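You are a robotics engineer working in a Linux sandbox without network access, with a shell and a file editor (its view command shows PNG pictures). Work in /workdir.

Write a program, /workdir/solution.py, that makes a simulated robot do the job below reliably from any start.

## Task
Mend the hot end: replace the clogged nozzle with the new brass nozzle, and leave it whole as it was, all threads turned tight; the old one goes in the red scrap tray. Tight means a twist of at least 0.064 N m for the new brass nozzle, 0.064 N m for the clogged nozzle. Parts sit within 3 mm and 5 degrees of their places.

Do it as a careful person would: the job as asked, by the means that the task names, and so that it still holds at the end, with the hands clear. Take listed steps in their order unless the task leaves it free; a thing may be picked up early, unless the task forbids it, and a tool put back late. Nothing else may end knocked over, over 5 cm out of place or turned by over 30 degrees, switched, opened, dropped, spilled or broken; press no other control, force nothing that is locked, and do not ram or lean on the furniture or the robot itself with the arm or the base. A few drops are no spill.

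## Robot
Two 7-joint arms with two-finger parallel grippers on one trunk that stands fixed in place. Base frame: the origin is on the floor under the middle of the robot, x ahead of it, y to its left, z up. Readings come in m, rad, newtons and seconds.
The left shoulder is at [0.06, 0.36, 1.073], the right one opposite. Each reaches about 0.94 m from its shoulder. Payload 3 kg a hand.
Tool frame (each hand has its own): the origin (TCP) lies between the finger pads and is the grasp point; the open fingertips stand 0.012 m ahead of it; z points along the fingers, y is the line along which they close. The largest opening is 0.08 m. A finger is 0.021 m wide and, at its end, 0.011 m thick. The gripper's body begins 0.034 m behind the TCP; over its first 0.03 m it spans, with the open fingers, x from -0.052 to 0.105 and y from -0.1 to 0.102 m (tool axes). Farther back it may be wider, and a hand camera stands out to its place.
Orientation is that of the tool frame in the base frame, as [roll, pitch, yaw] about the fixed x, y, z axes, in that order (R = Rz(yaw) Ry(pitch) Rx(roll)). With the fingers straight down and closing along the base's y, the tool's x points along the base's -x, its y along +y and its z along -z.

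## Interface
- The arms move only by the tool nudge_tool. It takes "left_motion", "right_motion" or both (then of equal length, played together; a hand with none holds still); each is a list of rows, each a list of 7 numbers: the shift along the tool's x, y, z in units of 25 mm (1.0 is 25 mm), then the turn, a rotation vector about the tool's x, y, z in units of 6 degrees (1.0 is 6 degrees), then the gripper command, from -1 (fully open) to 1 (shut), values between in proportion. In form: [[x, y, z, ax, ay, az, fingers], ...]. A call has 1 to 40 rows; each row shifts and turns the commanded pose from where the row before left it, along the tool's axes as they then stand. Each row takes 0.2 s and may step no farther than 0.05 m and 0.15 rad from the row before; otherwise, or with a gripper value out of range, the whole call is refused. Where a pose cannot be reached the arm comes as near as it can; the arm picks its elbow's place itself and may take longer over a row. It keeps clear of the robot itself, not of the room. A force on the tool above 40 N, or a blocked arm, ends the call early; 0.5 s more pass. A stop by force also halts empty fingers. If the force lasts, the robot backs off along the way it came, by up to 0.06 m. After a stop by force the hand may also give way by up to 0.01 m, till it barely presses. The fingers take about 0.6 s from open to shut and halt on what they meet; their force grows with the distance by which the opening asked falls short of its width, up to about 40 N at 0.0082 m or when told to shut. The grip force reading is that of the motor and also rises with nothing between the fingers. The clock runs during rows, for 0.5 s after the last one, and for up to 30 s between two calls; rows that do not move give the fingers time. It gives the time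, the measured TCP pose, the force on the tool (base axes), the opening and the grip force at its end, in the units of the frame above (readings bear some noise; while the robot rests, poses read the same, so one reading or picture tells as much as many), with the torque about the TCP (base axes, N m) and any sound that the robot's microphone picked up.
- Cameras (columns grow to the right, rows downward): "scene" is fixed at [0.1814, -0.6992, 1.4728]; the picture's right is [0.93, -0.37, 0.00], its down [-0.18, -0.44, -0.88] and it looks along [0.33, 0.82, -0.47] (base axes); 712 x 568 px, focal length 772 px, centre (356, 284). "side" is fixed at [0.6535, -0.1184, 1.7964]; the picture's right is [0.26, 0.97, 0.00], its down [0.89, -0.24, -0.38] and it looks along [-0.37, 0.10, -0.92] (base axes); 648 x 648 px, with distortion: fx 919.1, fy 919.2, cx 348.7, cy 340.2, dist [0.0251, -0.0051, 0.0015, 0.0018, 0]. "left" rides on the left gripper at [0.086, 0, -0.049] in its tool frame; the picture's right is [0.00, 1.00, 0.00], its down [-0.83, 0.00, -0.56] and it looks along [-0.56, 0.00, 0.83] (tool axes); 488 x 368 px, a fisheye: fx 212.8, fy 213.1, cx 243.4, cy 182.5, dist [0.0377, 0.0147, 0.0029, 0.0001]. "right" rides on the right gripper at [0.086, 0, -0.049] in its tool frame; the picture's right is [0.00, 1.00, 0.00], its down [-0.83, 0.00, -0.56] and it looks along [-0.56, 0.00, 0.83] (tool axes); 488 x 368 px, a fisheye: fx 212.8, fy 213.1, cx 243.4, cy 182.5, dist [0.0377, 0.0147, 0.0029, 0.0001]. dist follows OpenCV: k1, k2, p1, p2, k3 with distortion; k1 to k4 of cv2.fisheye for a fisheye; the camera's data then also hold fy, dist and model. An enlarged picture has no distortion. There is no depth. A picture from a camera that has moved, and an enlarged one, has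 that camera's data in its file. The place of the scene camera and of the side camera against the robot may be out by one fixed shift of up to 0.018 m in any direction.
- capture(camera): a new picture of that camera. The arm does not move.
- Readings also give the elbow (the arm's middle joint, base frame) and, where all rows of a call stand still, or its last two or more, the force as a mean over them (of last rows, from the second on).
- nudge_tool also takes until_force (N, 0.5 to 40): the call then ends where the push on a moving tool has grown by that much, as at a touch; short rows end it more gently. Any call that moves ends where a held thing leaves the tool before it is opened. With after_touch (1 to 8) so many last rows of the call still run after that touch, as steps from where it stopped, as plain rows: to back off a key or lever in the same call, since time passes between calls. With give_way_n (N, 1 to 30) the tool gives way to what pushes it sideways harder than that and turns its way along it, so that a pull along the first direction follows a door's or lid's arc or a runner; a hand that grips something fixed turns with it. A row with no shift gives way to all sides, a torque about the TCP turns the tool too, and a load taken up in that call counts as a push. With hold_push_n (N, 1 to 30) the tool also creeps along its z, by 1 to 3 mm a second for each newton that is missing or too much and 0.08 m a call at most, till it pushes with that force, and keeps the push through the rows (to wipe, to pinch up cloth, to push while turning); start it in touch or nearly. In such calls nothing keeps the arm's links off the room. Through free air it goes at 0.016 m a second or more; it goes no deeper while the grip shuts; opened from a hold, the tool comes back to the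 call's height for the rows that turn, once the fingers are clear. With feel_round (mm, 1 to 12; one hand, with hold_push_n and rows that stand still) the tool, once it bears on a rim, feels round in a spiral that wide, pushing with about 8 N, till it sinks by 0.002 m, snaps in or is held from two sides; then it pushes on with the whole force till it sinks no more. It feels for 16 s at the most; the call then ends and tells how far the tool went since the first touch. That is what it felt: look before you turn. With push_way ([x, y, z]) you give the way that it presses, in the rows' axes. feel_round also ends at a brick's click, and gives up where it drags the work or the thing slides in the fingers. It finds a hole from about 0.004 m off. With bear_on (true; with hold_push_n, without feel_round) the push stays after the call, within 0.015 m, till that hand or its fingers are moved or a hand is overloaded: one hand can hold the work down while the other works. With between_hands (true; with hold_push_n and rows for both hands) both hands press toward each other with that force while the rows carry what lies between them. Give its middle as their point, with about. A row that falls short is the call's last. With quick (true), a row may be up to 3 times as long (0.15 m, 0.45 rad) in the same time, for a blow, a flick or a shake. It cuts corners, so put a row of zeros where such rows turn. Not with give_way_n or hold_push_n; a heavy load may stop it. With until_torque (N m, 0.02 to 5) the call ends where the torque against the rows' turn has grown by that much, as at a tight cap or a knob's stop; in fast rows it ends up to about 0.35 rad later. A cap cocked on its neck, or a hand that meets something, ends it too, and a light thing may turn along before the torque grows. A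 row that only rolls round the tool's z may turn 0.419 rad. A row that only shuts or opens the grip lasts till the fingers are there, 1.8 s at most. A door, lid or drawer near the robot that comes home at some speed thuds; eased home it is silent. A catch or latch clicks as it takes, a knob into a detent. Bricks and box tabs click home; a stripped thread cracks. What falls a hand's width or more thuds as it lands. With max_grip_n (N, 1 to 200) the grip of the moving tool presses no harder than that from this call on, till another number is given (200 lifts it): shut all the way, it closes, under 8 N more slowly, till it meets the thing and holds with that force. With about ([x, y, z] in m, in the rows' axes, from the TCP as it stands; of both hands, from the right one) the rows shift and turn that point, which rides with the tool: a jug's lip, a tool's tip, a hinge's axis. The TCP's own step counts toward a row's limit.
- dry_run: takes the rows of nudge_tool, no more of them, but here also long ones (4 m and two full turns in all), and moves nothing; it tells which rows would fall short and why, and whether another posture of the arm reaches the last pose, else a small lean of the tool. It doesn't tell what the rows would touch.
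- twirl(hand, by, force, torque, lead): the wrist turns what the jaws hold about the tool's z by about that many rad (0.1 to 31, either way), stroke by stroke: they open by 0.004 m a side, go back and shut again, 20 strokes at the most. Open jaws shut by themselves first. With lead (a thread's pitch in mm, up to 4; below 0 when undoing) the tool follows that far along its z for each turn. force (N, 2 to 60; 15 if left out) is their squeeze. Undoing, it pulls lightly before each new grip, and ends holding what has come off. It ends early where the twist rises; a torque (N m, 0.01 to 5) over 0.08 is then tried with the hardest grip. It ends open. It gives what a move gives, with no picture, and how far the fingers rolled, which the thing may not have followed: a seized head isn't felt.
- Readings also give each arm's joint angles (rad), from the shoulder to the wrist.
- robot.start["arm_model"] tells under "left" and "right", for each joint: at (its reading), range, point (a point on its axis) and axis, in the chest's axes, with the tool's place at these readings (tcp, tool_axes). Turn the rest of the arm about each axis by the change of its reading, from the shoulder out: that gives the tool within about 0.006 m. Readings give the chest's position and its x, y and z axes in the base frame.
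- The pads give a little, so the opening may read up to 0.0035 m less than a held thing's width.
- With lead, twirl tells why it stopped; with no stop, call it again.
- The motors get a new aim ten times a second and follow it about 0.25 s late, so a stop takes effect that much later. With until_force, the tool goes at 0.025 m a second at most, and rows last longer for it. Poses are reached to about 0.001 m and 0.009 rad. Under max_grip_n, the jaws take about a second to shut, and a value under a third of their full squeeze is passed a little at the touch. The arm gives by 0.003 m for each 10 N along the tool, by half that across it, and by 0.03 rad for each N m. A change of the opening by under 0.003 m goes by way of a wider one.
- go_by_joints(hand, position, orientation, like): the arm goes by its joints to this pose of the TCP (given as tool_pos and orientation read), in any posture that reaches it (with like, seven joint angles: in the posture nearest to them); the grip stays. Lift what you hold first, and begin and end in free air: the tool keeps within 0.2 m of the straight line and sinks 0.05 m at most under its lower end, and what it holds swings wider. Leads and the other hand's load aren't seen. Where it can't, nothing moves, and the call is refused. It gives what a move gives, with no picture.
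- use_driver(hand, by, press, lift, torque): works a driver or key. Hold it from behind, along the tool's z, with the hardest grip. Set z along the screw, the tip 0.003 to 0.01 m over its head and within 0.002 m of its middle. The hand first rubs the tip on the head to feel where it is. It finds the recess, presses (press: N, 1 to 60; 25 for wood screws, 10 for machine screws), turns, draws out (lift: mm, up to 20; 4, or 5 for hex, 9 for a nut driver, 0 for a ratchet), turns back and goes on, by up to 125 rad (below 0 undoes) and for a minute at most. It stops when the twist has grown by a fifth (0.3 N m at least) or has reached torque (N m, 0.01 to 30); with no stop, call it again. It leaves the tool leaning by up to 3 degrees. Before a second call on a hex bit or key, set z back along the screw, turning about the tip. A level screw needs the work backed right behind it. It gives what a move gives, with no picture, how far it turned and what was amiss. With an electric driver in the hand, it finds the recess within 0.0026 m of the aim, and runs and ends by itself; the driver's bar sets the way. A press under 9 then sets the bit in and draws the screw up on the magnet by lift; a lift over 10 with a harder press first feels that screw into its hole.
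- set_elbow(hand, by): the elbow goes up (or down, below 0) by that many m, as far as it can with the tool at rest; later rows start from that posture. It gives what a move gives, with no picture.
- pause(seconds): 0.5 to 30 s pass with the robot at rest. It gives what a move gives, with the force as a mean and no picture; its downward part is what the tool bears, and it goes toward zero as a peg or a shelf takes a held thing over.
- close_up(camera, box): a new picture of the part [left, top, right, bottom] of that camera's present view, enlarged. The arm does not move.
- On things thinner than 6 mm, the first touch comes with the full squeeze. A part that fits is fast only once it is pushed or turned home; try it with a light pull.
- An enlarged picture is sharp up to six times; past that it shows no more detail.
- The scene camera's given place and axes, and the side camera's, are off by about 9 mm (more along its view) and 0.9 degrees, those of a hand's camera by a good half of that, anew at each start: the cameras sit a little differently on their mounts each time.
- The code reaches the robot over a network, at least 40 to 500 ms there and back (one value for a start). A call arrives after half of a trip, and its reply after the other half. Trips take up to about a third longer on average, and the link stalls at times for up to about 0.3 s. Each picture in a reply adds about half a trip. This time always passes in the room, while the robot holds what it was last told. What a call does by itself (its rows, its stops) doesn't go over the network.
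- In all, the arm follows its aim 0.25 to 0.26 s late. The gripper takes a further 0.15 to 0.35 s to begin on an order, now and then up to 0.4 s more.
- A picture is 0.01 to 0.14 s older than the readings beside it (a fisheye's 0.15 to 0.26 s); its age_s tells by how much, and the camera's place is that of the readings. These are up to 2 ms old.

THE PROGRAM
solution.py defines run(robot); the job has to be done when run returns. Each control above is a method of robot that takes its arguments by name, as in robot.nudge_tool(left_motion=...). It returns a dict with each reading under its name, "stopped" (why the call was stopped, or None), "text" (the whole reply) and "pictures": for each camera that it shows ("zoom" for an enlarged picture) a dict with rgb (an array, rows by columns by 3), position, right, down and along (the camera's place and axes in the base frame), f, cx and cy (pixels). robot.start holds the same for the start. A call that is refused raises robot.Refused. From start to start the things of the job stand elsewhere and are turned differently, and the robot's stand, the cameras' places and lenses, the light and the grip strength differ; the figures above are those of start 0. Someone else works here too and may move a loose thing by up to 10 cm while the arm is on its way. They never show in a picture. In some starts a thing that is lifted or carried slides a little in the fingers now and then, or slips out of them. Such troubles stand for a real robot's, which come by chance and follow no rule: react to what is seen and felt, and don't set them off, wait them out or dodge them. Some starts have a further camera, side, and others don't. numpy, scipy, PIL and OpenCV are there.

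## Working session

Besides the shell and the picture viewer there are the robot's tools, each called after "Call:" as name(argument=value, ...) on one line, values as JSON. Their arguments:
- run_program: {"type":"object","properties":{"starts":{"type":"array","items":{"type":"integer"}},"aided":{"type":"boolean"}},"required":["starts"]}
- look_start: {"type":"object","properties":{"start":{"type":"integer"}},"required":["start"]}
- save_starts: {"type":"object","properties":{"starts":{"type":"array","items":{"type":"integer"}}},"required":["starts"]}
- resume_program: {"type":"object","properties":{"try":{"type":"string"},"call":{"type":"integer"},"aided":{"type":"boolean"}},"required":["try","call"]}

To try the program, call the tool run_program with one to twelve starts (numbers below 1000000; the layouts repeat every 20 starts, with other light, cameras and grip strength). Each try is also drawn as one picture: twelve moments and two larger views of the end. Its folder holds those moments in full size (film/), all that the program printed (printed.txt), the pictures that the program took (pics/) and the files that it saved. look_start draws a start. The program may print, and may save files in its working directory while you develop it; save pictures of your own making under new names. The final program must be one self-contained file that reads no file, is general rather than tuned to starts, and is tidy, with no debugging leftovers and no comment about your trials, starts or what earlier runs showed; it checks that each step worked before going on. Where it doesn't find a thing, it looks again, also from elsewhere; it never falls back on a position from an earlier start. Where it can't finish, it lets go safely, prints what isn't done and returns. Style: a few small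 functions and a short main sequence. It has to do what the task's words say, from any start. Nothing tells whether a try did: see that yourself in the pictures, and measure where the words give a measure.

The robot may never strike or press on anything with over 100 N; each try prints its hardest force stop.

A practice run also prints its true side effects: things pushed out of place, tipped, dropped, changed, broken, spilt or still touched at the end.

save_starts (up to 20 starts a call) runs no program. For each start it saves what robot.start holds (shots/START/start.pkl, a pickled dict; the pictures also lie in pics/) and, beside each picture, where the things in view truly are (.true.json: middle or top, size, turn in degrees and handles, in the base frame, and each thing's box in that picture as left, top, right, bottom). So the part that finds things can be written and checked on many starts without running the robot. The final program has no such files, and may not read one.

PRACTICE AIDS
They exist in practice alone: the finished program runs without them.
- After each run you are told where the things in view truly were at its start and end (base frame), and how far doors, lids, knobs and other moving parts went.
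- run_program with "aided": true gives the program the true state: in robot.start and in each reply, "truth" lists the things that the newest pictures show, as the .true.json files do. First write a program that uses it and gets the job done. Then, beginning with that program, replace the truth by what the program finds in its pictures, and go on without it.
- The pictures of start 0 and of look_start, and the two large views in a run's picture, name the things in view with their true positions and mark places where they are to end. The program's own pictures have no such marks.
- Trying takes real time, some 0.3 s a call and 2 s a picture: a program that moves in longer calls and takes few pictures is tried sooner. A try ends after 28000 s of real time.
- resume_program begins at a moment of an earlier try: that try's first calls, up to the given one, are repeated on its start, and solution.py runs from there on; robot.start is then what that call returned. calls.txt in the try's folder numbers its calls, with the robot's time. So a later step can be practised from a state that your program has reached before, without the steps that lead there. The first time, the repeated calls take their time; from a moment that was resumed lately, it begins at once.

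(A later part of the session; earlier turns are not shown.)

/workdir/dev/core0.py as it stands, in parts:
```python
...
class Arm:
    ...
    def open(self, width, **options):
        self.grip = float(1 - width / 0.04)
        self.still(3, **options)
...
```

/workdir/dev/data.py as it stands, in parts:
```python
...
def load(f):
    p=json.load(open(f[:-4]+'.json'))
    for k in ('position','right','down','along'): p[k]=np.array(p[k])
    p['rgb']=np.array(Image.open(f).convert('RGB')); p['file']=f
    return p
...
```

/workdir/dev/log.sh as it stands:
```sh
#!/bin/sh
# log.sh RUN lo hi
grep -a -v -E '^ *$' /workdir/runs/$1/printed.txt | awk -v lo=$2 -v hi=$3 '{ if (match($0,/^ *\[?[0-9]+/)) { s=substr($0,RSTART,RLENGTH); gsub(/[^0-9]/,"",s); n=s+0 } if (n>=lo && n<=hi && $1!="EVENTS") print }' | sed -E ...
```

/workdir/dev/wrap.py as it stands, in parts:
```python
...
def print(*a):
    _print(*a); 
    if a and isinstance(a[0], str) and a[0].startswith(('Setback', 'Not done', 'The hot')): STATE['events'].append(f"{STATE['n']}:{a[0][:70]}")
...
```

```bash
cd /workdir; dev/log.sh 045_start127 0 90 200
```

```text
 1 324.8 [0.3703 0.1058 1.1504] yaw 0 lean 0 w 0.08 
 [3] rest1 silicone sock q 0.97 [0.3882 0.0703 0.9101] tilt 0 head 37 yaw 5.0 err [ 0.2 -2.7 -2.9] (true tilt 90 yaw -175.0)
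 4 329.1 [0.39 0.0694 1.0725] yaw 90 lean 0 w 0.08 
 cal [0.3903 0.07 0.9135] tilt 6 head -76 yaw 5.5 err [ 2.3 -3. 0.5] (true tilt 90 yaw -175.0) [ 0.1 -0.1 0.1 0.2 0. 0. ] 0.9
 6 332.0 [0.4597 0.0396 1.0314] yaw 27 lean 0 w 0.08 
 cal [0.3883 0.0737 0.912 ] tilt 6 head -65 yaw 6.0 err [ 0.3 0.7 -1. ] (true tilt 90 yaw -175.0) [ 1.8 2.3 1.7 -0.4 0.8 0.3] 0.83
 8 335.4 [0.3985 0.0826 1.0244] yaw -36 lean -0 w 0.08 
 cal [0.3888 0.0729 0.9114] tilt 6 head -68 yaw 5.7 err [ 0.8 -0.1 -1.6] (true tilt 90 yaw -175.0) [1.2 2.2 3.5 4.8 0.5 4.6] 0.75
 10 339.0 [0.4057 0.1465 1.0317] yaw 27 lean 0 w 0.08 
 cal [0.3894 0.0722 0.9136] tilt 5 head 81 yaw 4.6 err [ 1.4 -0.8 0.6] (true tilt 90 yaw -175.0) [0.7 4.7 1.4 9.4 0.1 6.6] 0.74
 12 342.7 [0.3883 0.0935 1.0278] yaw 90 lean 23 w 0.08 
 cal [0.3891 0.0729 0.9131] tilt 5 head -59 yaw 5.6 err [ 1.1 -0.1 0.1] (true tilt 90 yaw -175.0) [ 0.4 4.4 1.8 10.2 1.7 7.7] 0.73
 14 346.8 [0.3955 0.0851 1.0239] yaw 153 lean 0 w 0.08 
 cal [0.3891 0.0731 0.9129] tilt 4 head -75 yaw 5.3 err [ 1.1 0.1 -0.1] (true tilt 90 yaw -175.0) [0.7 4. 1.9 8.4 1.5 6.4] 0.66
 16 350.4 [0.355 0.0466 1.0274] yaw -144 lean 0 w 0.08 
 cal [0.3884 0.0726 0.9109] tilt 3 head 59 yaw 4.9 err [ 0.4 -0.4 -2.1] (true tilt 90 yaw -175.0) [-0.1 4. 3.5 18.3 7.1 7.9] 0.61
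 18 353.5 [0.4386 0.1026 1.0518] yaw 153 lean -0 w 0.08 
 cal [0.3885 0.0727 0.911 ] tilt 2 head 70 yaw 4.8 err [ 0.5 -0.3 -2. ] (true tilt 90 yaw -175.0) [-0.5 4. 3.2 17.5 9.5 8.6] 0.61
 20 356.9 [0.3872 0.0686 1.0213] yaw 90 lean -0 w 0.08 
 cal [0.3889 0.0731 0.9124] tilt 3 head -85 yaw 5.5 err [ 0.9 0.1 -0.6] (true tilt 90 yaw -175.0) [1.3 3.9 1.6 8.7 0.8 3.7] 0.55
 cal [0.3888 0.0732 0.9126] tilt 3 head -87 yaw 5.4 err [ 0.8 0.2 -0.4] (true tilt 90 yaw -175.0) [ 2. 3.5 1.3 6.1 -2.6 2.7] 0.52
 cal [0.3889 0.0728 0.9128] tilt 90 head -85 yaw 99.9 err [ 0.9 -0.2 -0.2] (true tilt 90 yaw -175.0) [0.2 3.4 2.1 7. 6.4 3.4] 0.89
 cal [0.3884 0.072 0.9122] tilt 95 head 7 yaw 6.6 err [ 0.4 -1. -0.8] (true tilt 90 yaw -175.0) [ 1.8 2. 3.1 5.1 -0.6 2.8] 0.54
 22 362.4 [0.2725 0.1287 1.1499] yaw 0 lean 0 w 0.08 
 [24] rest1 new brass nozzle q 0.85 [0.2715 0.1281 0.9088] tilt 80 head -104 yaw -102.4 err [-0.5 0.1 1.8] (true tilt 90 yaw 169.0)
 25 366.1 [0.2725 0.1285 1.0129] yaw 35 lean -0 w 0.08 
 28 369.5 [0.2709 0.1283 1.0121] yaw -45 lean -0 w 0.08 
 [30] rest2 new brass nozzle q 0.81 [0.2726 0.1279 0.9057] tilt 91 head -101 yaw -100.2 err [ 0.6 -0.1 -1.3] (true tilt 90 yaw 169.0)
 32 374.7 [0.2709 0.1283 1.0121] yaw -45 lean -0 w 0.0256 g200 
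 33 383.3 [0.2707 0.1265 1.0163] yaw -128 lean -18 w 0.0256 
 34 385.1 [0.2713 0.1276 1.0173] yaw -100 lean -20 w 0.0256 
 35 386.6 [0.2717 0.1276 0.9439] yaw -100 lean -20 w 0.0256 
 [36] fit new brass nozzle q 0.61 [0.2721 0.1279 0.9058] tilt 91 head -101 yaw 85.2 err [ 0.1 -0.1 -1.2] (true tilt 90 yaw 169.0)
 37 388.5 [0.2727 0.1287 0.9164] yaw -101 lean -20 w 0.0256 {'until_force': 3} 
 38 389.7 [0.2733 0.1276 0.9155] yaw -100 lean -20 w 0.0256 
 39 390.9 [0.2724 0.1288 0.9163] yaw -100 lean -20 w 0.0256 
 40 392.1 [0.2732 0.1277 0.9153] yaw -100 lean -20 w 0.0256 
 41 393.2 [0.2722 0.1279 0.9162] yaw -100 lean -20 w 0.0256 
 [42] fit new brass nozzle q 0.60 [0.2721 0.1276 0.9063] tilt 91 head -101 yaw 85.2 err [ 0.1 -0.4 -0.7] (true tilt 90 yaw 169.0)
 43 395.4 [0.2722 0.1279 0.9162] yaw -100 lean -20 w 0.0125 g30 
 45 397.7 [0.2719 0.1268 1.0165] yaw -100 lean -20 w 0.0125 hold [3.6 0. 9.8] true [3.4 0.1 8.9] tilt 90 
 46 400.1 [ 0.4353 -0.0448 1.0194] yaw -135 lean -20 w 0.0125 hold [3.6 0. 9.8] true [ 3.2 -0.1 9.9] tilt 90 
 47 401.7 [ 0.4352 -0.046 0.9414] yaw -135 lean -20 w 0.0125 hold [3.6 0. 9.8] true [ 3.4 -0.1 9.8] tilt 90 
 48 403.6 [ 0.4342 -0.0457 0.9175] yaw -135 lean -20 w 0.0125 {'until_force': 3} hold [3.6 0. 9.8] true [ 3.3 0.1 10. ] tilt 90 stopped in row 4 (right hand): the force on the tool changed by as much 
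 49 405.0 [ 0.4341 -0.0467 0.9174] yaw -135 lean -20 w 0.0248 g200 
Setback: the new brass nozzle has to be taken anew
 50 407.1 [ 0.4353 -0.0467 1.0164] yaw -135 lean -20 w 0.0248 
 51 414.7 [ 0.4338 -0.0449 1.148 ] yaw 0 lean 0 w 0.0248 
 [53] rest1 new brass nozzle q 0.77 [ 0.433 -0.0461 0.9095] tilt 84 head -136 yaw -135.7 err [-1. 0.9 2.5] (true tilt 90 yaw 135.0)
 54 421.5 [ 0.4335 -0.0462 1.0127] yaw 145 lean 0 w 0.0248 
 57 424.9 [ 0.434 -0.0475 1.0117] yaw -135 lean 0 w 0.0248 
 [59] rest2 new brass nozzle q 0.87 [ 0.4345 -0.0466 0.9059] tilt 90 head -135 yaw -135.2 err [ 0.5 0.4 -1.1] (true tilt 90 yaw 135.0)
 61 429.6 [ 0.434 -0.0475 1.0117] yaw -135 lean 0 w 0.0256 g200 
 62 435.5 [ 0.4307 -0.0497 1.0116] yaw 45 lean -0 w 0.0256 
 63 437.0 [ 0.4315 -0.05 0.9431] yaw 45 lean 0 w 0.0256 
 [64] fit new brass nozzle q 0.79 [ 0.4347 -0.0466 0.9059] tilt 90 head -135 yaw 44.7 err [ 0.7 0.4 -1.1] (true tilt 90 yaw 135.0)
 65 438.9 [ 0.4309 -0.0502 0.9135] yaw 45 lean 0 w 0.0256 {'until_force': 3} 
 [66] fit new brass nozzle q 0.41 [ 0.4321 -0.0502 0.903 ] tilt 90 head -135 yaw 44.7 err [-1.9 -3.2 -4. ] (true tilt 90 yaw 135.0)
 67 441.6 [ 0.4307 -0.05 0.9136] yaw 45 lean -0 w 0.0126 g30 
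 69 444.5 [ 0.4307 -0.0516 1.0593] yaw 45 lean -0 w 0.0126 hold [-5.1 -0. 7.7] true [-4.8 0.2 7.3] tilt 90 
 70 449.3 [0.3416 0.0599 1.0594] yaw 0 lean 90 w 0.0126 hold [-5.1 -0. 7.7] true [-4.4 0.2 6.6] tilt 0 
 71 450.7 [0.3432 0.0586 1.0214] yaw -0 lean 90 w 0.0126 hold [-5.1 -0. 7.7] true [-5.4 0.4 7.2] tilt 0 
 [72] fit new brass nozzle q 0.34 [0.3369 0.0586 1.0163] tilt 0 head -127 yaw -75.1 err [0.9 0.6 0.3] (true tilt 0 yaw 146.0)
 73 452.2 [0.3432 0.0585 1.0115] yaw -0 lean 90 w 0.0126 {'until_force': 3} hold [-5.1 0. 6.3] true [-4.5 0.5 7.2] tilt 0 stopped in row 2 (right hand): the force on the tool changed by as much as was
 74 458.5 [0.3448 0.0541 1.0035] yaw 0 lean 90 w 0.0126 {'hold_push_n': 5, 'feel_round': 3} hold [-5.1 0. 6.3] true [-4.5 -0.1 6.8] tilt 0 the right tool went since the first touch: [0.0015, -0.0042, 
Setback: the new brass nozzle does not go into its place
 76 460.4 [0.3454 0.0533 1.0591] yaw 0 lean 90 w 0.0126 hold [-5.1 0. 6.3] true [-5.1 -0.3 6.4] tilt 0 
 77 461.6 [0.3415 0.0593 1.0601] yaw 0 lean 90 w 0.0126 hold [-5.1 0. 6.3] true [-5.1 -0.3 6.5] tilt 0 
 78 463.0 [0.3417 0.0593 1.0216] yaw -0 lean 90 w 0.0126 hold [-5.1 0. 6.3] true [-7.6 -0.3 6.7] tilt 0 
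 [79] fit new brass nozzle q 0.40 [0.3365 0.0593 1.0165] tilt 0 head 75 yaw -75.1 err [1.5 0.3 2.5] (true tilt 0 yaw 146.0)
 80 464.4 [0.3413 0.0601 1.0138] yaw 0 lean 90 w 0.0126 {'until_force': 3} hold [-5.1 0. 5.2] true [-6.8 -0.1 6.3] tilt 0 stopped in row 2 (right hand): the force on the tool changed by as much as was
 81 470.5 [0.3408 0.0659 1.0059] yaw 0 lean 90 w 0.0126 {'hold_push_n': 5, 'feel_round': 4} hold [-5.1 0. 5.2] true [-6.9 0.1 6.8] tilt 0 the right tool went since the first touch: [-0.0005, 0.006, -0
Setback: the new brass nozzle does not go into its place
 83 472.5 [0.3411 0.0649 1.0614] yaw -0 lean 90 w 0.0126 hold [-5.1 0. 5.2] true [-7.4 0.1 7.1] tilt 0 
 84 479.7 [0.4391 0.161 1.0612] yaw 135 lean -0 w 0.0126 hold [-5.1 0. 5.2] true [-7.1 0.1 7.2] tilt 90 
 85 481.4 [0.4381 0.1614 0.9394] yaw 135 lean -0 w 0.0126 hold [-5.1 0. 5.2] true [-7.6 -0.4 6.4] tilt 90 
 86 483.4 [0.4401 0.1615 0.9135] yaw 135 lean -0 w 0.0126 {'until_force': 3} hold [-5.1 0. 5.2] true [-7.5 -0.3 6.5] tilt 90 stopped in row 4 (right hand): the force on the tool changed by as much as 
 87 484.9 [0.44 0.1615 0.9135] yaw 135 lean -0 w 0.0245 g200 
Setback: the new brass nozzle has to be taken anew
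 88 487.1 [0.4387 0.1616 1.0125] yaw 135 lean -0 w 0.0245 
 89 491.9 [0.4368 0.1654 1.1488] yaw -0 lean -0 w 0.0245 
```

```bash
cd /workdir; python3 - <<'E'
import json,glob,cv2,numpy as np
I=json.load(open('runs/045_start127/index.json'))
for e in I[:2]+I[-1:]:
    print(e['call'],{k:(v and v['centre']) for k,v in e['truth'].items()})
fs=sorted(glob.glob('runs/045_start127/pics/*_zoom.png')); print([f.split('/')[-1][:3] for f in fs[:8]])
ims=[cv2.putText(cv2.resize(cv2.imread(f),(400,400),interpolation=cv2.INTER_AREA),f.split('/')[-1][:3],(4,18),0,0.6,(255,255,255),2) for f in fs[:2]]
w=sorted(glob.glob('runs/045_start127/pics/*_right.png'))[:2]; print(w)
ims+=[cv2.resize(cv2.imread(f)[40:290,119:369],(400,400),interpolation=cv2.INTER_CUBIC) for f in w]
cv2.imwrite('m.png',np.hstack(ims))
E
```

```text
2 {'new brass nozzle': [0.272, 0.128, 0.907], 'clogged nozzle': [0.335, 0.06, 0.98], 'silicone sock': [0.388, 0.073, 0.913], 'red scrap tray': [0.335, -0.09, 0.911]}
3 {'new brass nozzle': [0.272, 0.128, 0.907], 'clogged nozzle': [0.335, 0.06, 0.98], 'silicone sock': [0.388, 0.073, 0.913], 'red scrap tray': [0.335, -0.09, 0.911]}
560 {'new brass nozzle': [0.435, -0.046, 0.907], 'clogged nozzle': [0.335, 0.06, 0.98], 'silicone sock': [0.335, 0.06, 0.976], 'red scrap tray': [0.338, -0.089, 0.911]}
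['129', '131', '133', '136', '138', '140', '142', '144']
['runs/045_start127/pics/128_right.png', 'runs/045_start127/pics/151_right.png']
```

View /workdir/m.png

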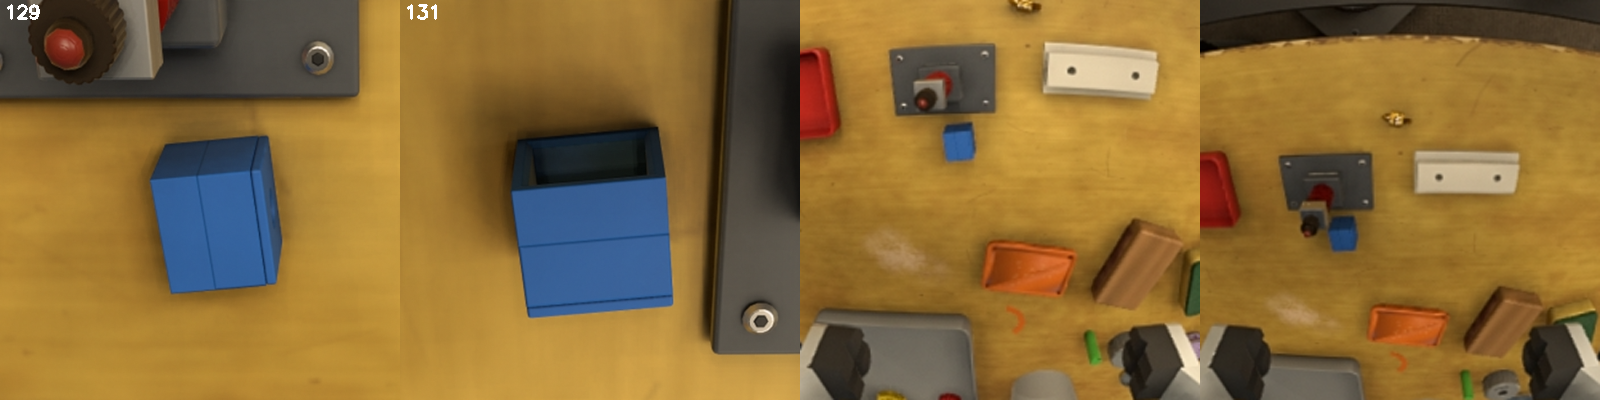

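```bash
cd /workdir; dev/log.sh 045_start127 245 330 260; echo ......; dev/log.sh 045_start127 104 112 220
```

```text
245 773.7 [ 0.4294 -0.0511 1.0134] yaw 45 lean -10 w 0.0248 
246 776.3 [0.3889 0.0746 1.1483] yaw 0 lean -0 w 0.0248 
 [248] rest1 silicone sock q 0.97 [0.3889 0.0732 0.9126] tilt 0 head -161 yaw 5.2 err [ 0.9 0.2 -0.4] (true tilt 90 yaw -175.0)
249 782.3 [0.3891 0.0713 1.0124] yaw 154 lean 0 w 0.0248 
252 785.8 [0.389 0.0734 1.0133] yaw -125 lean 0 w 0.0248 
 [254] rest2 silicone sock q 0.91 [0.3887 0.0728 0.9126] tilt 0 head -172 yaw 5.0 err [ 0.7 -0.2 -0.4] (true tilt 90 yaw -175.0)
 [254] fit silicone sock q 0.91 [0.3887 0.0728 0.9126] tilt 90 head 95 yaw 95.0 err [ 0.7 -0.2 -0.4] (true tilt 90 yaw -175.0)
256 789.0 [0.3888 0.0735 1.0134] yaw -125 lean -0 w 0.0358 g200 
257 792.0 [0.3884 0.0722 1.0136] yaw -175 lean -20 w 0.0358 
258 793.4 [0.3871 0.0736 0.9522] yaw -175 lean -20 w 0.0358 
 [259] fit silicone sock q 0.88 [0.3886 0.0731 0.9127] tilt 90 head 95 yaw -82.2 err [ 0.6 0.1 -0.3] (true tilt 90 yaw -175.0)
260 795.4 [0.3894 0.0719 0.9226] yaw -175 lean -20 w 0.0358 {'until_force': 3} 
261 796.5 [0.3897 0.0731 0.9216] yaw -175 lean -20 w 0.0358 
262 797.7 [0.3885 0.0724 0.9225] yaw -175 lean -20 w 0.0358 
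 [263] fit silicone sock q 0.89 [0.3887 0.0731 0.9125] tilt 90 head 95 yaw -82.2 err [ 0.7 0.1 -0.5] (true tilt 90 yaw -175.0)
264 799.9 [0.3885 0.0724 0.9225] yaw -175 lean -20 w 0.0234 g30 
266 802.3 [0.3875 0.0735 1.0246] yaw -175 lean -20 w 0.0234 hold [ 3.6 -0. 9.2] true [2.8 0.4 9.2] tilt 91 
267 805.2 [0.4337 0.1659 1.0258] yaw 135 lean 0 w 0.0234 hold [ 3.6 -0. 9.2] true [ 2.9 -0.3 8.8] tilt 91 
268 806.8 [0.4331 0.1671 0.9498] yaw 135 lean -0 w 0.0234 hold [ 3.6 -0. 9.2] true [2.8 0.2 8.8] tilt 91 
269 808.8 [0.4335 0.1684 0.9254] yaw 135 lean -0 w 0.0234 {'until_force': 3} hold [ 3.6 -0. 9.2] true [ 3.5 -0.1 8.4] tilt 91 stopped in row 4 (right hand): the force on the tool changed by as much as was asked
270 810.2 [0.4336 0.1683 0.9256] yaw 135 lean 0 w 0.0353 g200 
Setback: the silicone sock has to be taken anew
271 812.1 [0.4321 0.1681 1.0112] yaw 135 lean 0 w 0.0353 
272 816.9 [0.4366 0.1663 1.1495] yaw -0 lean 0 w 0.0353 
 [274] rest1 silicone sock q 0.97 [0.4405 0.1624 0.9097] tilt 1 head -28 yaw 44.7 err [ 1.5 0.4 -3.3] (true tilt 90 yaw 134.0)
275 819.7 [0.441 0.1616 1.0138] yaw 22 lean 0 w 0.0353 
278 823.2 [0.44 0.1628 1.0123] yaw -58 lean 0 w 0.0353 
 [280] rest2 silicone sock q 0.94 [0.44 0.1617 0.9126] tilt 0 head 31 yaw -45.6 err [ 1. -0.3 -0.4] (true tilt 90 yaw 134.0)
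 [280] fit silicone sock q 0.94 [0.44 0.1617 0.9126] tilt 90 head 44 yaw 44.4 err [ 1. -0.3 -0.4] (true tilt 90 yaw 134.0)
282 826.6 [0.4401 0.1627 1.0122] yaw -58 lean 0 w 0.0432 g200 
283 835.2 [0.4447 0.1668 1.0124] yaw -136 lean -10 w 0.0376 
284 836.2 [0.4445 0.167 1.0125] yaw -136 lean -10 w 0.0376 
285 837.5 [0.4452 0.166 0.9449] yaw -135 lean -10 w 0.0376 
 [286] fit silicone sock q 0.92 [0.4396 0.1618 0.9128] tilt 90 head 44 yaw 123.3 err [ 0.6 -0.2 -0.2] (true tilt 90 yaw 134.0)
287 839.5 [0.4446 0.1667 0.9155] yaw -136 lean -10 w 0.0376 {'until_force': 3} 
 [288] fit silicone sock q 0.76 [0.4392 0.1618 0.9131] tilt 90 head 44 yaw 123.3 err [ 0.2 -0.2 0.1] (true tilt 90 yaw 134.0)
289 841.6 [0.4448 0.1667 0.9156] yaw -136 lean -10 w 0.0256 g30 
291 843.8 [0.4441 0.1664 1.0118] yaw -136 lean -10 w 0.0088 hold [-6.3 0. 4.1] true [ 2.8 0.3 99.7] tilt 90 stopped in row 8 (right hand): the held thing left the tool
Setback: stopped in row 8 (right hand): the held thing left the tool; the commanded pose is now the measured one
293 845.3 [0.4447 0.1676 1.046 ] yaw -136 lean -10 w 0.0001 hold [-6.3 0. 4.1] true [ 7.5 0.9 133.6] tilt 90 
Setback: the silicone sock slipped out of the fingers
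294 852.7 [0.4383 0.1623 1.148 ] yaw -0 lean -0 w 0.0001 
 [296] rest1 silicone sock q 0.97 [0.4351 0.1571 0.9093] tilt 1 head -28 yaw 45.8 err [ 1.1 0.1 -3.7] (true tilt 90 yaw 136.0)
297 859.0 [0.4354 0.1564 1.0141] yaw 160 lean -0 w 0.0001 
300 862.4 [0.435 0.1569 1.0127] yaw -119 lean 0 w 0.0001 
 [302] rest2 silicone sock q 0.82 [0.4342 0.1569 0.9128] tilt 1 head 67 yaw 46.2 err [ 0.2 -0.1 -0.2] (true tilt 90 yaw 136.0)
 [302] fit silicone sock q 0.82 [0.4342 0.1569 0.9128] tilt 91 head 46 yaw 46.2 err [ 0.2 -0.1 -0.2] (true tilt 90 yaw 136.0)
304 866.3 [0.435 0.157 1.0128] yaw -120 lean 0 w 0.038 g200 
305 868.1 [0.4384 0.1619 1.0135] yaw -134 lean -10 w 0.038 
306 869.5 [0.4393 0.161 0.9449] yaw -134 lean -10 w 0.038 
 [307] fit silicone sock q 0.89 [0.4344 0.1568 0.9127] tilt 91 head 46 yaw 156.2 err [ 0.4 -0.2 -0.3] (true tilt 90 yaw 136.0)
308 871.4 [0.4387 0.1621 0.9153] yaw -134 lean -10 w 0.038 {'until_force': 3} 
 [309] fit silicone sock q 0.74 [0.434 0.1569 0.9129] tilt 91 head 46 yaw 156.2 err [-0. -0.1 -0.1] (true tilt 90 yaw 136.0)
310 873.5 [0.4385 0.1622 0.9158] yaw -134 lean -10 w 0.0258 g30 
312 876.3 [0.438 0.1628 1.0478] yaw -134 lean -10 w 0.0258 hold [-6.2 0. 4.2] true [-6.3 -0.3 4. ] tilt 90 
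313 881.8 [0.3362 0.0558 1.0465] yaw -90 lean 81 w 0.0258 hold [-6.2 0. 4.2] true [-6.6 -0.2 6.3] tilt 2 
314 883.3 [0.3363 0.0559 1.0454] yaw -90 lean 81 w 0.0258 hold [-6.2 0. 4.2] true [-6.5 -0.3 6.2] tilt 2 right hand out of reach, approached as far as the arm can: row 1 (row 1: joint 6, 7 at its end (1 is at the shoulder); short by 0.032 m and 0.017 rad)
 [315] fit silicone sock q 0.53 [0.3363 0.0615 1.0387] tilt 0 head 177 yaw 0.3 err [0.3 0.5 0.7] (true tilt 2 yaw -180.0)
316 885.0 [0.3377 0.0544 1.0297] yaw -89 lean 81 w 0.0258 {'until_force': 3} hold [-5.8 -0. 6.6] true [-5.7 0.4 6.6] tilt 2 right hand out of reach, approached as far as the arm can: row 3 (row 3: joint 6, 7 at its end (1 is at the shoulder); short by 0.01 m a
317 885.8 [0.3378 0.0536 1.0219] yaw -89 lean 81 w 0.0257 hold [-5.8 -0. 6.6] true [-7.9 0.4 6.7] tilt 0 right hand out of reach, approached as far as the arm can: row 1 (row 1: joint 6, 7 at its end (1 is at the shoulder); short by 0.01 m and 0.017 rad) | the
318 886.6 [0.3379 0.0538 1.0199] yaw -89 lean 81 w 0.0257 hold [-5.8 -0. 6.6] true [-8. 0.2 6.5] tilt 0 right hand out of reach, approached as far as the arm can: row 1 (row 1: joint 6, 7 at its end (1 is at the shoulder); short by 0.022 m and 0.035 rad) | the
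Setback: stopped in row 2 (right hand): the arm was blocked (hand on something outside); the commanded pose is now the measured one
319 dry right hand would fall short: (row 1: joint 6, 7 at its end (1 is at the shoulder); short by 0.039 m and 0.035 rad; another posture of the ar
320 dry right hand would fall short: (row 1: joint 6, 7 at its end (1 is at the shoulder); short by 0.003 m and 0.244 rad; another posture of the ar
321 dry right hand would fall short: (row 1: joint 6, 7 at its end (1 is at the shoulder); short by 0.006 m and 0.244 rad; another posture of the ar
322 dry right hand would fall short: (row 1: joint 6, 7 at its end (1 is at the shoulder); short by 0.002 m and 0.244 rad; another posture of the ar
Setback: the hand finds no room around the silicone sock
324 888.7 [0.3388 0.0536 1.0473] yaw -89 lean 81 w 0.0257 hold [-5.8 -0. 6.6] true [-8.4 0.3 6.7] tilt 0 the right wrist leant on something, up to 31 N | hardest press of base, trunk or arm so far: 39 N
325 892.6 [0.4759 0.0461 1.0477] yaw -105 lean -10 w 0.0257 hold [-5.8 -0. 6.6] true [-7.4 0.3 6.1] tilt 91 hardest press of base, trunk or arm so far: 39 N
326 894.2 [0.4779 0.0464 0.9445] yaw -105 lean -10 w 0.0257 hold [-5.8 -0. 6.6] true [-8.5 0.6 7.1] tilt 91 hardest press of base, trunk or arm so far: 39 N
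327 896.2 [0.4771 0.0453 0.9183] yaw -105 lean -10 w 0.0257 {'until_force': 3} hold [-5.8 -0. 6.6] true [-7.5 0.1 6.7] tilt 91 hardest press of base, trunk or arm so far: 39 N | stopped in row 4 (right hand): the force on the tool changed by as much as was ask
328 897.8 [0.4771 0.0452 0.9183] yaw -105 lean -10 w 0.0378 g200 hardest press of base, trunk or arm so far: 39 N
Setback: the silicone sock has to be taken anew
329 899.9 [0.4783 0.045 1.0128] yaw -105 lean -10 w 0.0378 hardest press of base, trunk or arm so far: 39 N
330 908.1 [0.4751 0.0394 1.149 ] yaw 0 lean 0 w 0.0378 hardest press of base, trunk or arm so far: 39 N
......
104 515.8 [0.4404 0.1617 0.9149] yaw 135 lean -10 w 0.0257 
 [105] fit new brass nozzle q 0.40 [0.4346 0.1673 0.9068] tilt 91 head -45 yaw 139.8 err [-0.4 0.3 -0.2] (true tilt 90 yaw -135.0)
106 518.0 [0.4404 0.1615 0.9152] yaw 135 lean -10 w 0.0125 g30 
108 520.7 [0.4404 0.1637 1.0469] yaw 135 lean -10 w 0.0125 hold [-5.4 0. 10.6] true [-5.7 0.2 11.1] tilt 90 
109 524.7 [0.3543 0.0873 1.0486] yaw 111 lean 62 w 0.0125 hold [-5.4 0. 10.6] true [-6.2 -0.3 11. ] tilt 17 right hand out of reach, approached as far as the arm can: row 14 (row 14: the arm would meet the other arm; sho
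110 526.3 [0.3526 0.0872 1.1463] yaw 111 lean 62 w 0.0125 hold [-5.4 0. 10.6] true [-5.6 0.4 11.5] tilt 17 
Setback: it found no way there; nothing moved
111 dry right hand would fall short: (row 2: the arm would meet the other arm; short by 0.055 m and 0.105 rad; no clear posture reaches the last pos
```

```bash
cd /workdir; echo "leant/blocked:"; grep -a -c -E "leant|hardest press|was blocked" runs/*/printed.txt | grep -v ":0"; echo "out of reach:"; grep -a -c -E "out of reach" runs/0[2-4]*/printed.txt | grep -v ":0"; echo "high-lean mounts:"; grep -a -E "feel_round" runs/0[2-4]*/printed.txt | grep -a -E "lean (6|7|8|9)[0-9] " | sed -E 's/runs\///; s/\/printed.txt//; s/ +/ /g' | cut -c1-82 | awk '{print $1,$(NF>0?0:0)}' | cut -d' ' -f2- | head -70; python3 - <<'E'
import pickle
s=pickle.load(open('/workdir/shots/0/start.pkl','rb'))
import json; print(json.dumps(s['arm_model']['right'])); print([k for k in s if k!='pictures'])
E
```

```text
leant/blocked:
runs/045_start127/printed.txt:159
out of reach:
runs/023_start3/printed.txt:36
runs/026_start30/printed.txt:1
runs/026_start35/printed.txt:22
runs/027_start35/printed.txt:3
runs/027_start43/printed.txt:1
runs/027_start45/printed.txt:1
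runs/032_start43/printed.txt:1
runs/032_start45/printed.txt:2
runs/032_start59/printed.txt:2
runs/041_start76/printed.txt:11
runs/042_start93/printed.txt:1
runs/045_start127/printed.txt:5
high-lean mounts:
020_start11:242 471.0 nudge [0.3351 0.0166 0.9855] yaw 90 lean 62 w 0.0127 {'hold_
022_start3:231 430.7 nudge [0.4438 0.06 0.9865] yaw -1 lean 70 w 0.0129 {'hold_pus
023_start16:312 676.1 nudge [ 0.485 -0.032 0.9853] yaw 90 lean 81 w 0.0127 {'hold_
023_start17:128 339.3 nudge [0.3437 0.01 0.9884] yaw -0 lean 70 w 0.0128 {'hold_pu
023_start8:476 643.4 nudge [ 0.3851 -0.0471 0.9843] yaw -90 lean 89 w 0.013 {'hold
024_start17:121 340.0 nudge [0.3276 0.0101 0.9862] yaw 180 lean 79 w 0.013 {'hold_
026_start18:119 316.4 nudge [0.3773 0.06 0.9873] yaw -180 lean 80 w 0.0127 {'hold_
026_start29:133 336.6 nudge [ 0.385 -0.0329 0.9842] yaw 92 lean 91 w 0.0126 {'hold
026_start29:140 349.1 nudge [ 0.3852 -0.0333 0.9846] yaw 90 lean 91 w 0.0126 {'hol
026_start31:141 409.9 nudge [0.335 0.0172 0.984 ] yaw 90 lean 92 w 0.0128 {'hold_p
026_start32:170 447.3 nudge [ 0.2778 -0.0401 0.986 ] yaw -180 lean 79 w 0.0126 {'h
026_start33:146 379.9 nudge [ 0.3439 -0.0902 0.9856] yaw -0 lean 81 w 0.0127 {'hol
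026_start34:128 386.5 nudge [0.335 0.0203 0.9863] yaw 90 lean 91 w 0.0126 {'hold_p
027_start35:163 410.4 nudge [0.3847 0.0518 0.9847] yaw -90 lean 91 w 0.0127 {'hold
027_start38:162 418.3 nudge [0.3851 0.0669 0.9841] yaw 90 lean 89 w 0.0129 {'hold_
027_start43:161 427.4 nudge [0.4416 0.0598 0.9858] yaw 0 lean 91 w 0.0126 {'hold_p
032_start43:152 419.1 nudge [0.4434 0.0598 0.9869] yaw -0 lean 81 w 0.0126 {'hold_
032_start45:176 455.5 nudge [0.4336 0.1152 0.9855] yaw 105 lean 89 w 0.0127 {'hold
032_start45:270 723.1 nudge [0.4331 0.11 0.9793] yaw 180 lean 80 w 0.0254 {'hold_p
032_start52:164 470.4 nudge [ 0.2762 -0.0398 0.9863] yaw 179 lean 80 w 0.0124 {'ho
032_start53:157 399.8 nudge [ 0.3411 -0.0898 0.9849] yaw -0 lean 90 w 0.0126 {'hol
032_start56:149 407.6 nudge [ 0.4904 -0.0399 0.9829] yaw 3 lean 88 w 0.0127 {'hold
040_start60:136 220.1 nudge [0.4845 0.0096 0.9772] yaw 0 lean 90 w 0.0256 {'hold_p
040_start61:178 276.1 nudge [0.3343 0.0633 0.9881] yaw 90 lean 90 w 0.0257 {'hold_
040_start61:185 289.2 nudge [0.335 0.0597 0.9788] yaw 90 lean 88 w 0.0257 {'hold_p
041_start70:178 353.8 nudge [0.3359 0.0598 0.9776] yaw 0 lean 90 w 0.0256 {'hold_p
041_start72:195 373.8 nudge [ 0.286 -0.0403 0.9919] yaw 0 lean 70 w 0.0259 {'hold_
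041_start72:202 389.2 nudge [ 0.2859 -0.0405 0.992 ] yaw -0 lean 71 w 0.0259 {'hol
041_start72:209 413.2 nudge [ 0.2859 -0.0392 0.992 ] yaw -1 lean 71 w 0.0259 {'hol
041_start72:216 428.9 nudge [ 0.2863 -0.0406 0.992 ] yaw 1 lean 71 w 0.0259 {'hold
041_start72:223 444.9 nudge [ 0.2862 -0.0403 0.992 ] yaw 0 lean 70 w 0.0259 {'hold
041_start72:230 460.2 nudge [ 0.2863 -0.0395 0.992 ] yaw -0 lean 71 w 0.0259 {'hol
041_start72:238 487.8 nudge [ 0.286 -0.0402 0.9916] yaw 1 lean 69 w 0.0259 {'hold_
041_start72:245 502.0 nudge [ 0.2861 -0.0406 0.992 ] yaw 1 lean 70 w 0.0259 {'hold
041_start73:177 328.0 nudge [ 0.3349 -0.0918 0.98 ] yaw -90 lean 91 w 0.0257 {'hol
041_start76:201 294.2 nudge [ 0.4798 -0.0402 0.9811] yaw 180 lean 79 w 0.0258 {'ho
041_start78:171 268.7 nudge [0.3851 0.0623 0.9792] yaw 90 lean 80 w 0.0257 {'hold_
042_start81:294 823.2 nudge [0.3395 0.06 0.9781] yaw 0 lean 79 w 0.0258 {'hold_pus
042_start93:199 627.1 nudge [ 0.3349 -0.0949 0.9811] yaw -90 lean 79 w 0.0254 {'ho
045_start127: 74 458.5 nudge [0.3448 0.0541 1.0035] yaw 0 lean 90 w 0.0126 {'hold_
045_start127: 81 470.5 nudge [0.3408 0.0659 1.0059] yaw 0 lean 90 w 0.0126 {'hold_
045_start127:117 539.3 nudge [0.3305 0.0606 1.0048] yaw 180 lean 82 w 0.0125 {'hol
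045_start127:172 642.2 nudge [0.3412 0.0644 1.0061] yaw 90 lean 77 w 0.0126 {'hold
045_start127:179 654.3 nudge [0.3385 0.0603 1.0061] yaw 90 lean 78 w 0.0126 {'hold
045_start127:231 747.9 nudge [0.3373 0.0744 1.0063] yaw 90 lean 79 w 0.0125 {'hold
045_start127:238 759.6 nudge [0.3409 0.0707 1.0061] yaw 90 lean 79 w 0.0125 {'hold
045_start127:355 948.4 nudge [0.3346 0.0608 0.9806] yaw 90 lean 90 w 0.0255 {'hold
045_start127:412 1049.7 nudge [0.3345 0.0629 0.9818] yaw 90 lean 80 w 0.0257 {'hol
045_start127:470 1138.1 nudge [0.3359 0.0598 0.9798] yaw 0 lean 90 w 0.0257 {'hold
045_start127:530 1252.6 nudge [0.3344 0.058 0.9949] yaw -1 lean 79 w 0.0258 {'hold
045_start127:537 1264.5 nudge [0.3381 0.0605 0.9834] yaw 0 lean 79 w 0.0258 {'hold
{"at": [0.07313, -0.12409, 0.02897, 1.83382, 0.00367, 1.43187, 0.1014], "range": [[-2.86234, 2.86234], [-1.72788, 1.72788], [-2.86234, 2.86234], [0.10472, 3.03687], [-2.86234, 2.86234], [-0.57596, 3.12414], [-3.64774, 2.07694]], "point": [[0.06, -0.36, 0.0], [0.06, -0.36, 0.0], [0.021, -0.3629, 0.3136], [0.1024, -0.3545, 0.3238], [0.4921, -0.3146, 0.3523], [0.4921, -0.3146, 0.3523], [0.5796, -0.3057, 0.2453]], "axis": [[0.0, 0.0, 1.0], [-0.0731, 0.9973, 0.0], [-0.1235, -0.0091, 0.9923], [-0.1016, 0.9948, -0.0036], [0.9853, 0.1002, -0.1385], [-0.1011, 0.9949, 0.0], [-0.0001, 0.0, -1.0]], "slides": [false, false, false, false, false, false, false], "tcp": [0.5796, -0.3057, 0.1453], "tool_axes": [[-1.0, 0.0, 0.0001], [0.0, 1.0, 0.0], [-0.0001, 0.0, -1.0]]}
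['stopped', 'text', 'time', 'left_tool_pos', 'left_orientation', 'left_ft_force', 'left_wrist_torque', 'left_gripper_width', 'left_gripper_force', 'left_joint angles', 'left_elbow', 'right_tool_pos', 'right_orientation', 'right_ft_force', 'right_wrist_torque', 'right_gripper_width', 'right_gripper_force', 'right_joint angles', 'right_elbow', 'chest position', 'chest axes', 'arm_model']
```

```bash
cd /workdir; grep -a -E "^ *(313|314|316|317|318) " runs/045_start127/printed.txt | cut -c1-420; sed -n '416,426p' runs/045_start127/calls.txt; ls runs/045_start127/film
```

```text
313  881.8 nudge [0.3362 0.0558 1.0465] yaw -90 lean 81 w 0.0258  hold [-6.2  0.   4.2] true [-6.6 -0.2  6.3] tilt 2 
314  883.3 nudge [0.3363 0.0559 1.0454] yaw -90 lean 81 w 0.0258  hold [-6.2  0.   4.2] true [-6.5 -0.3  6.2] tilt 2 right hand out of reach, approached as far as the arm can: row 1 (row 1: joint 6, 7 at its end (1 is at the shoulder); short by 0.032 m and 0.017 rad)
316  885.0 nudge [0.3377 0.0544 1.0297] yaw -89 lean 81 w 0.0258 {'until_force': 3} hold [-5.8 -0.   6.6] true [-5.7  0.4  6.6] tilt 2 right hand out of reach, approached as far as the arm can: row 3 (row 3: joint 6, 7 at its end (1 is at the shoulder); short by 0.01 m and 0.017 rad)
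317  885.8 nudge [0.3378 0.0536 1.0219] yaw -89 lean 81 w 0.0257  hold [-5.8 -0.   6.6] true [-7.9  0.4  6.7] tilt 0 right hand out of reach, approached as far as the arm can: row 1 (row 1: joint 6, 7 at its end (1 is at the shoulder); short by 0.01 m and 0.017 rad) | the right wrist leant on something, up to 8 N
318  886.6 nudge [0.3379 0.0538 1.0199] yaw -89 lean 81 w 0.0257  hold [-5.8 -0.   6.6] true [-8.   0.2  6.5] tilt 0 right hand out of reach, approached as far as the arm can: row 1 (row 1: joint 6, 7 at its end (1 is at the shoulder); short by 0.022 m and 0.035 rad) | the right wrist leant on something, up to 40 N | hardest press of base, trunk or arm so far: 39 N | stopped
416 873.7 s dry_run
417 876.3 s nudge_tool
418 881.8 s nudge_tool
419 883.3 s nudge_tool
420 883.4 s close_up
421 885.0 s nudge_tool
422 885.8 s nudge_tool
423 886.6 s nudge_tool
424 886.8 s dry_run
425 886.9 s dry_run
426 887.0 s dry_run
00_0s.png
01_28s.png
02_60s.png
03_84s.png
04_228s.png
05_335s.png
06_437s.png
07_539s.png
08_668s.png
09_835s.png
10_1088s.png
11_1320s.png
```

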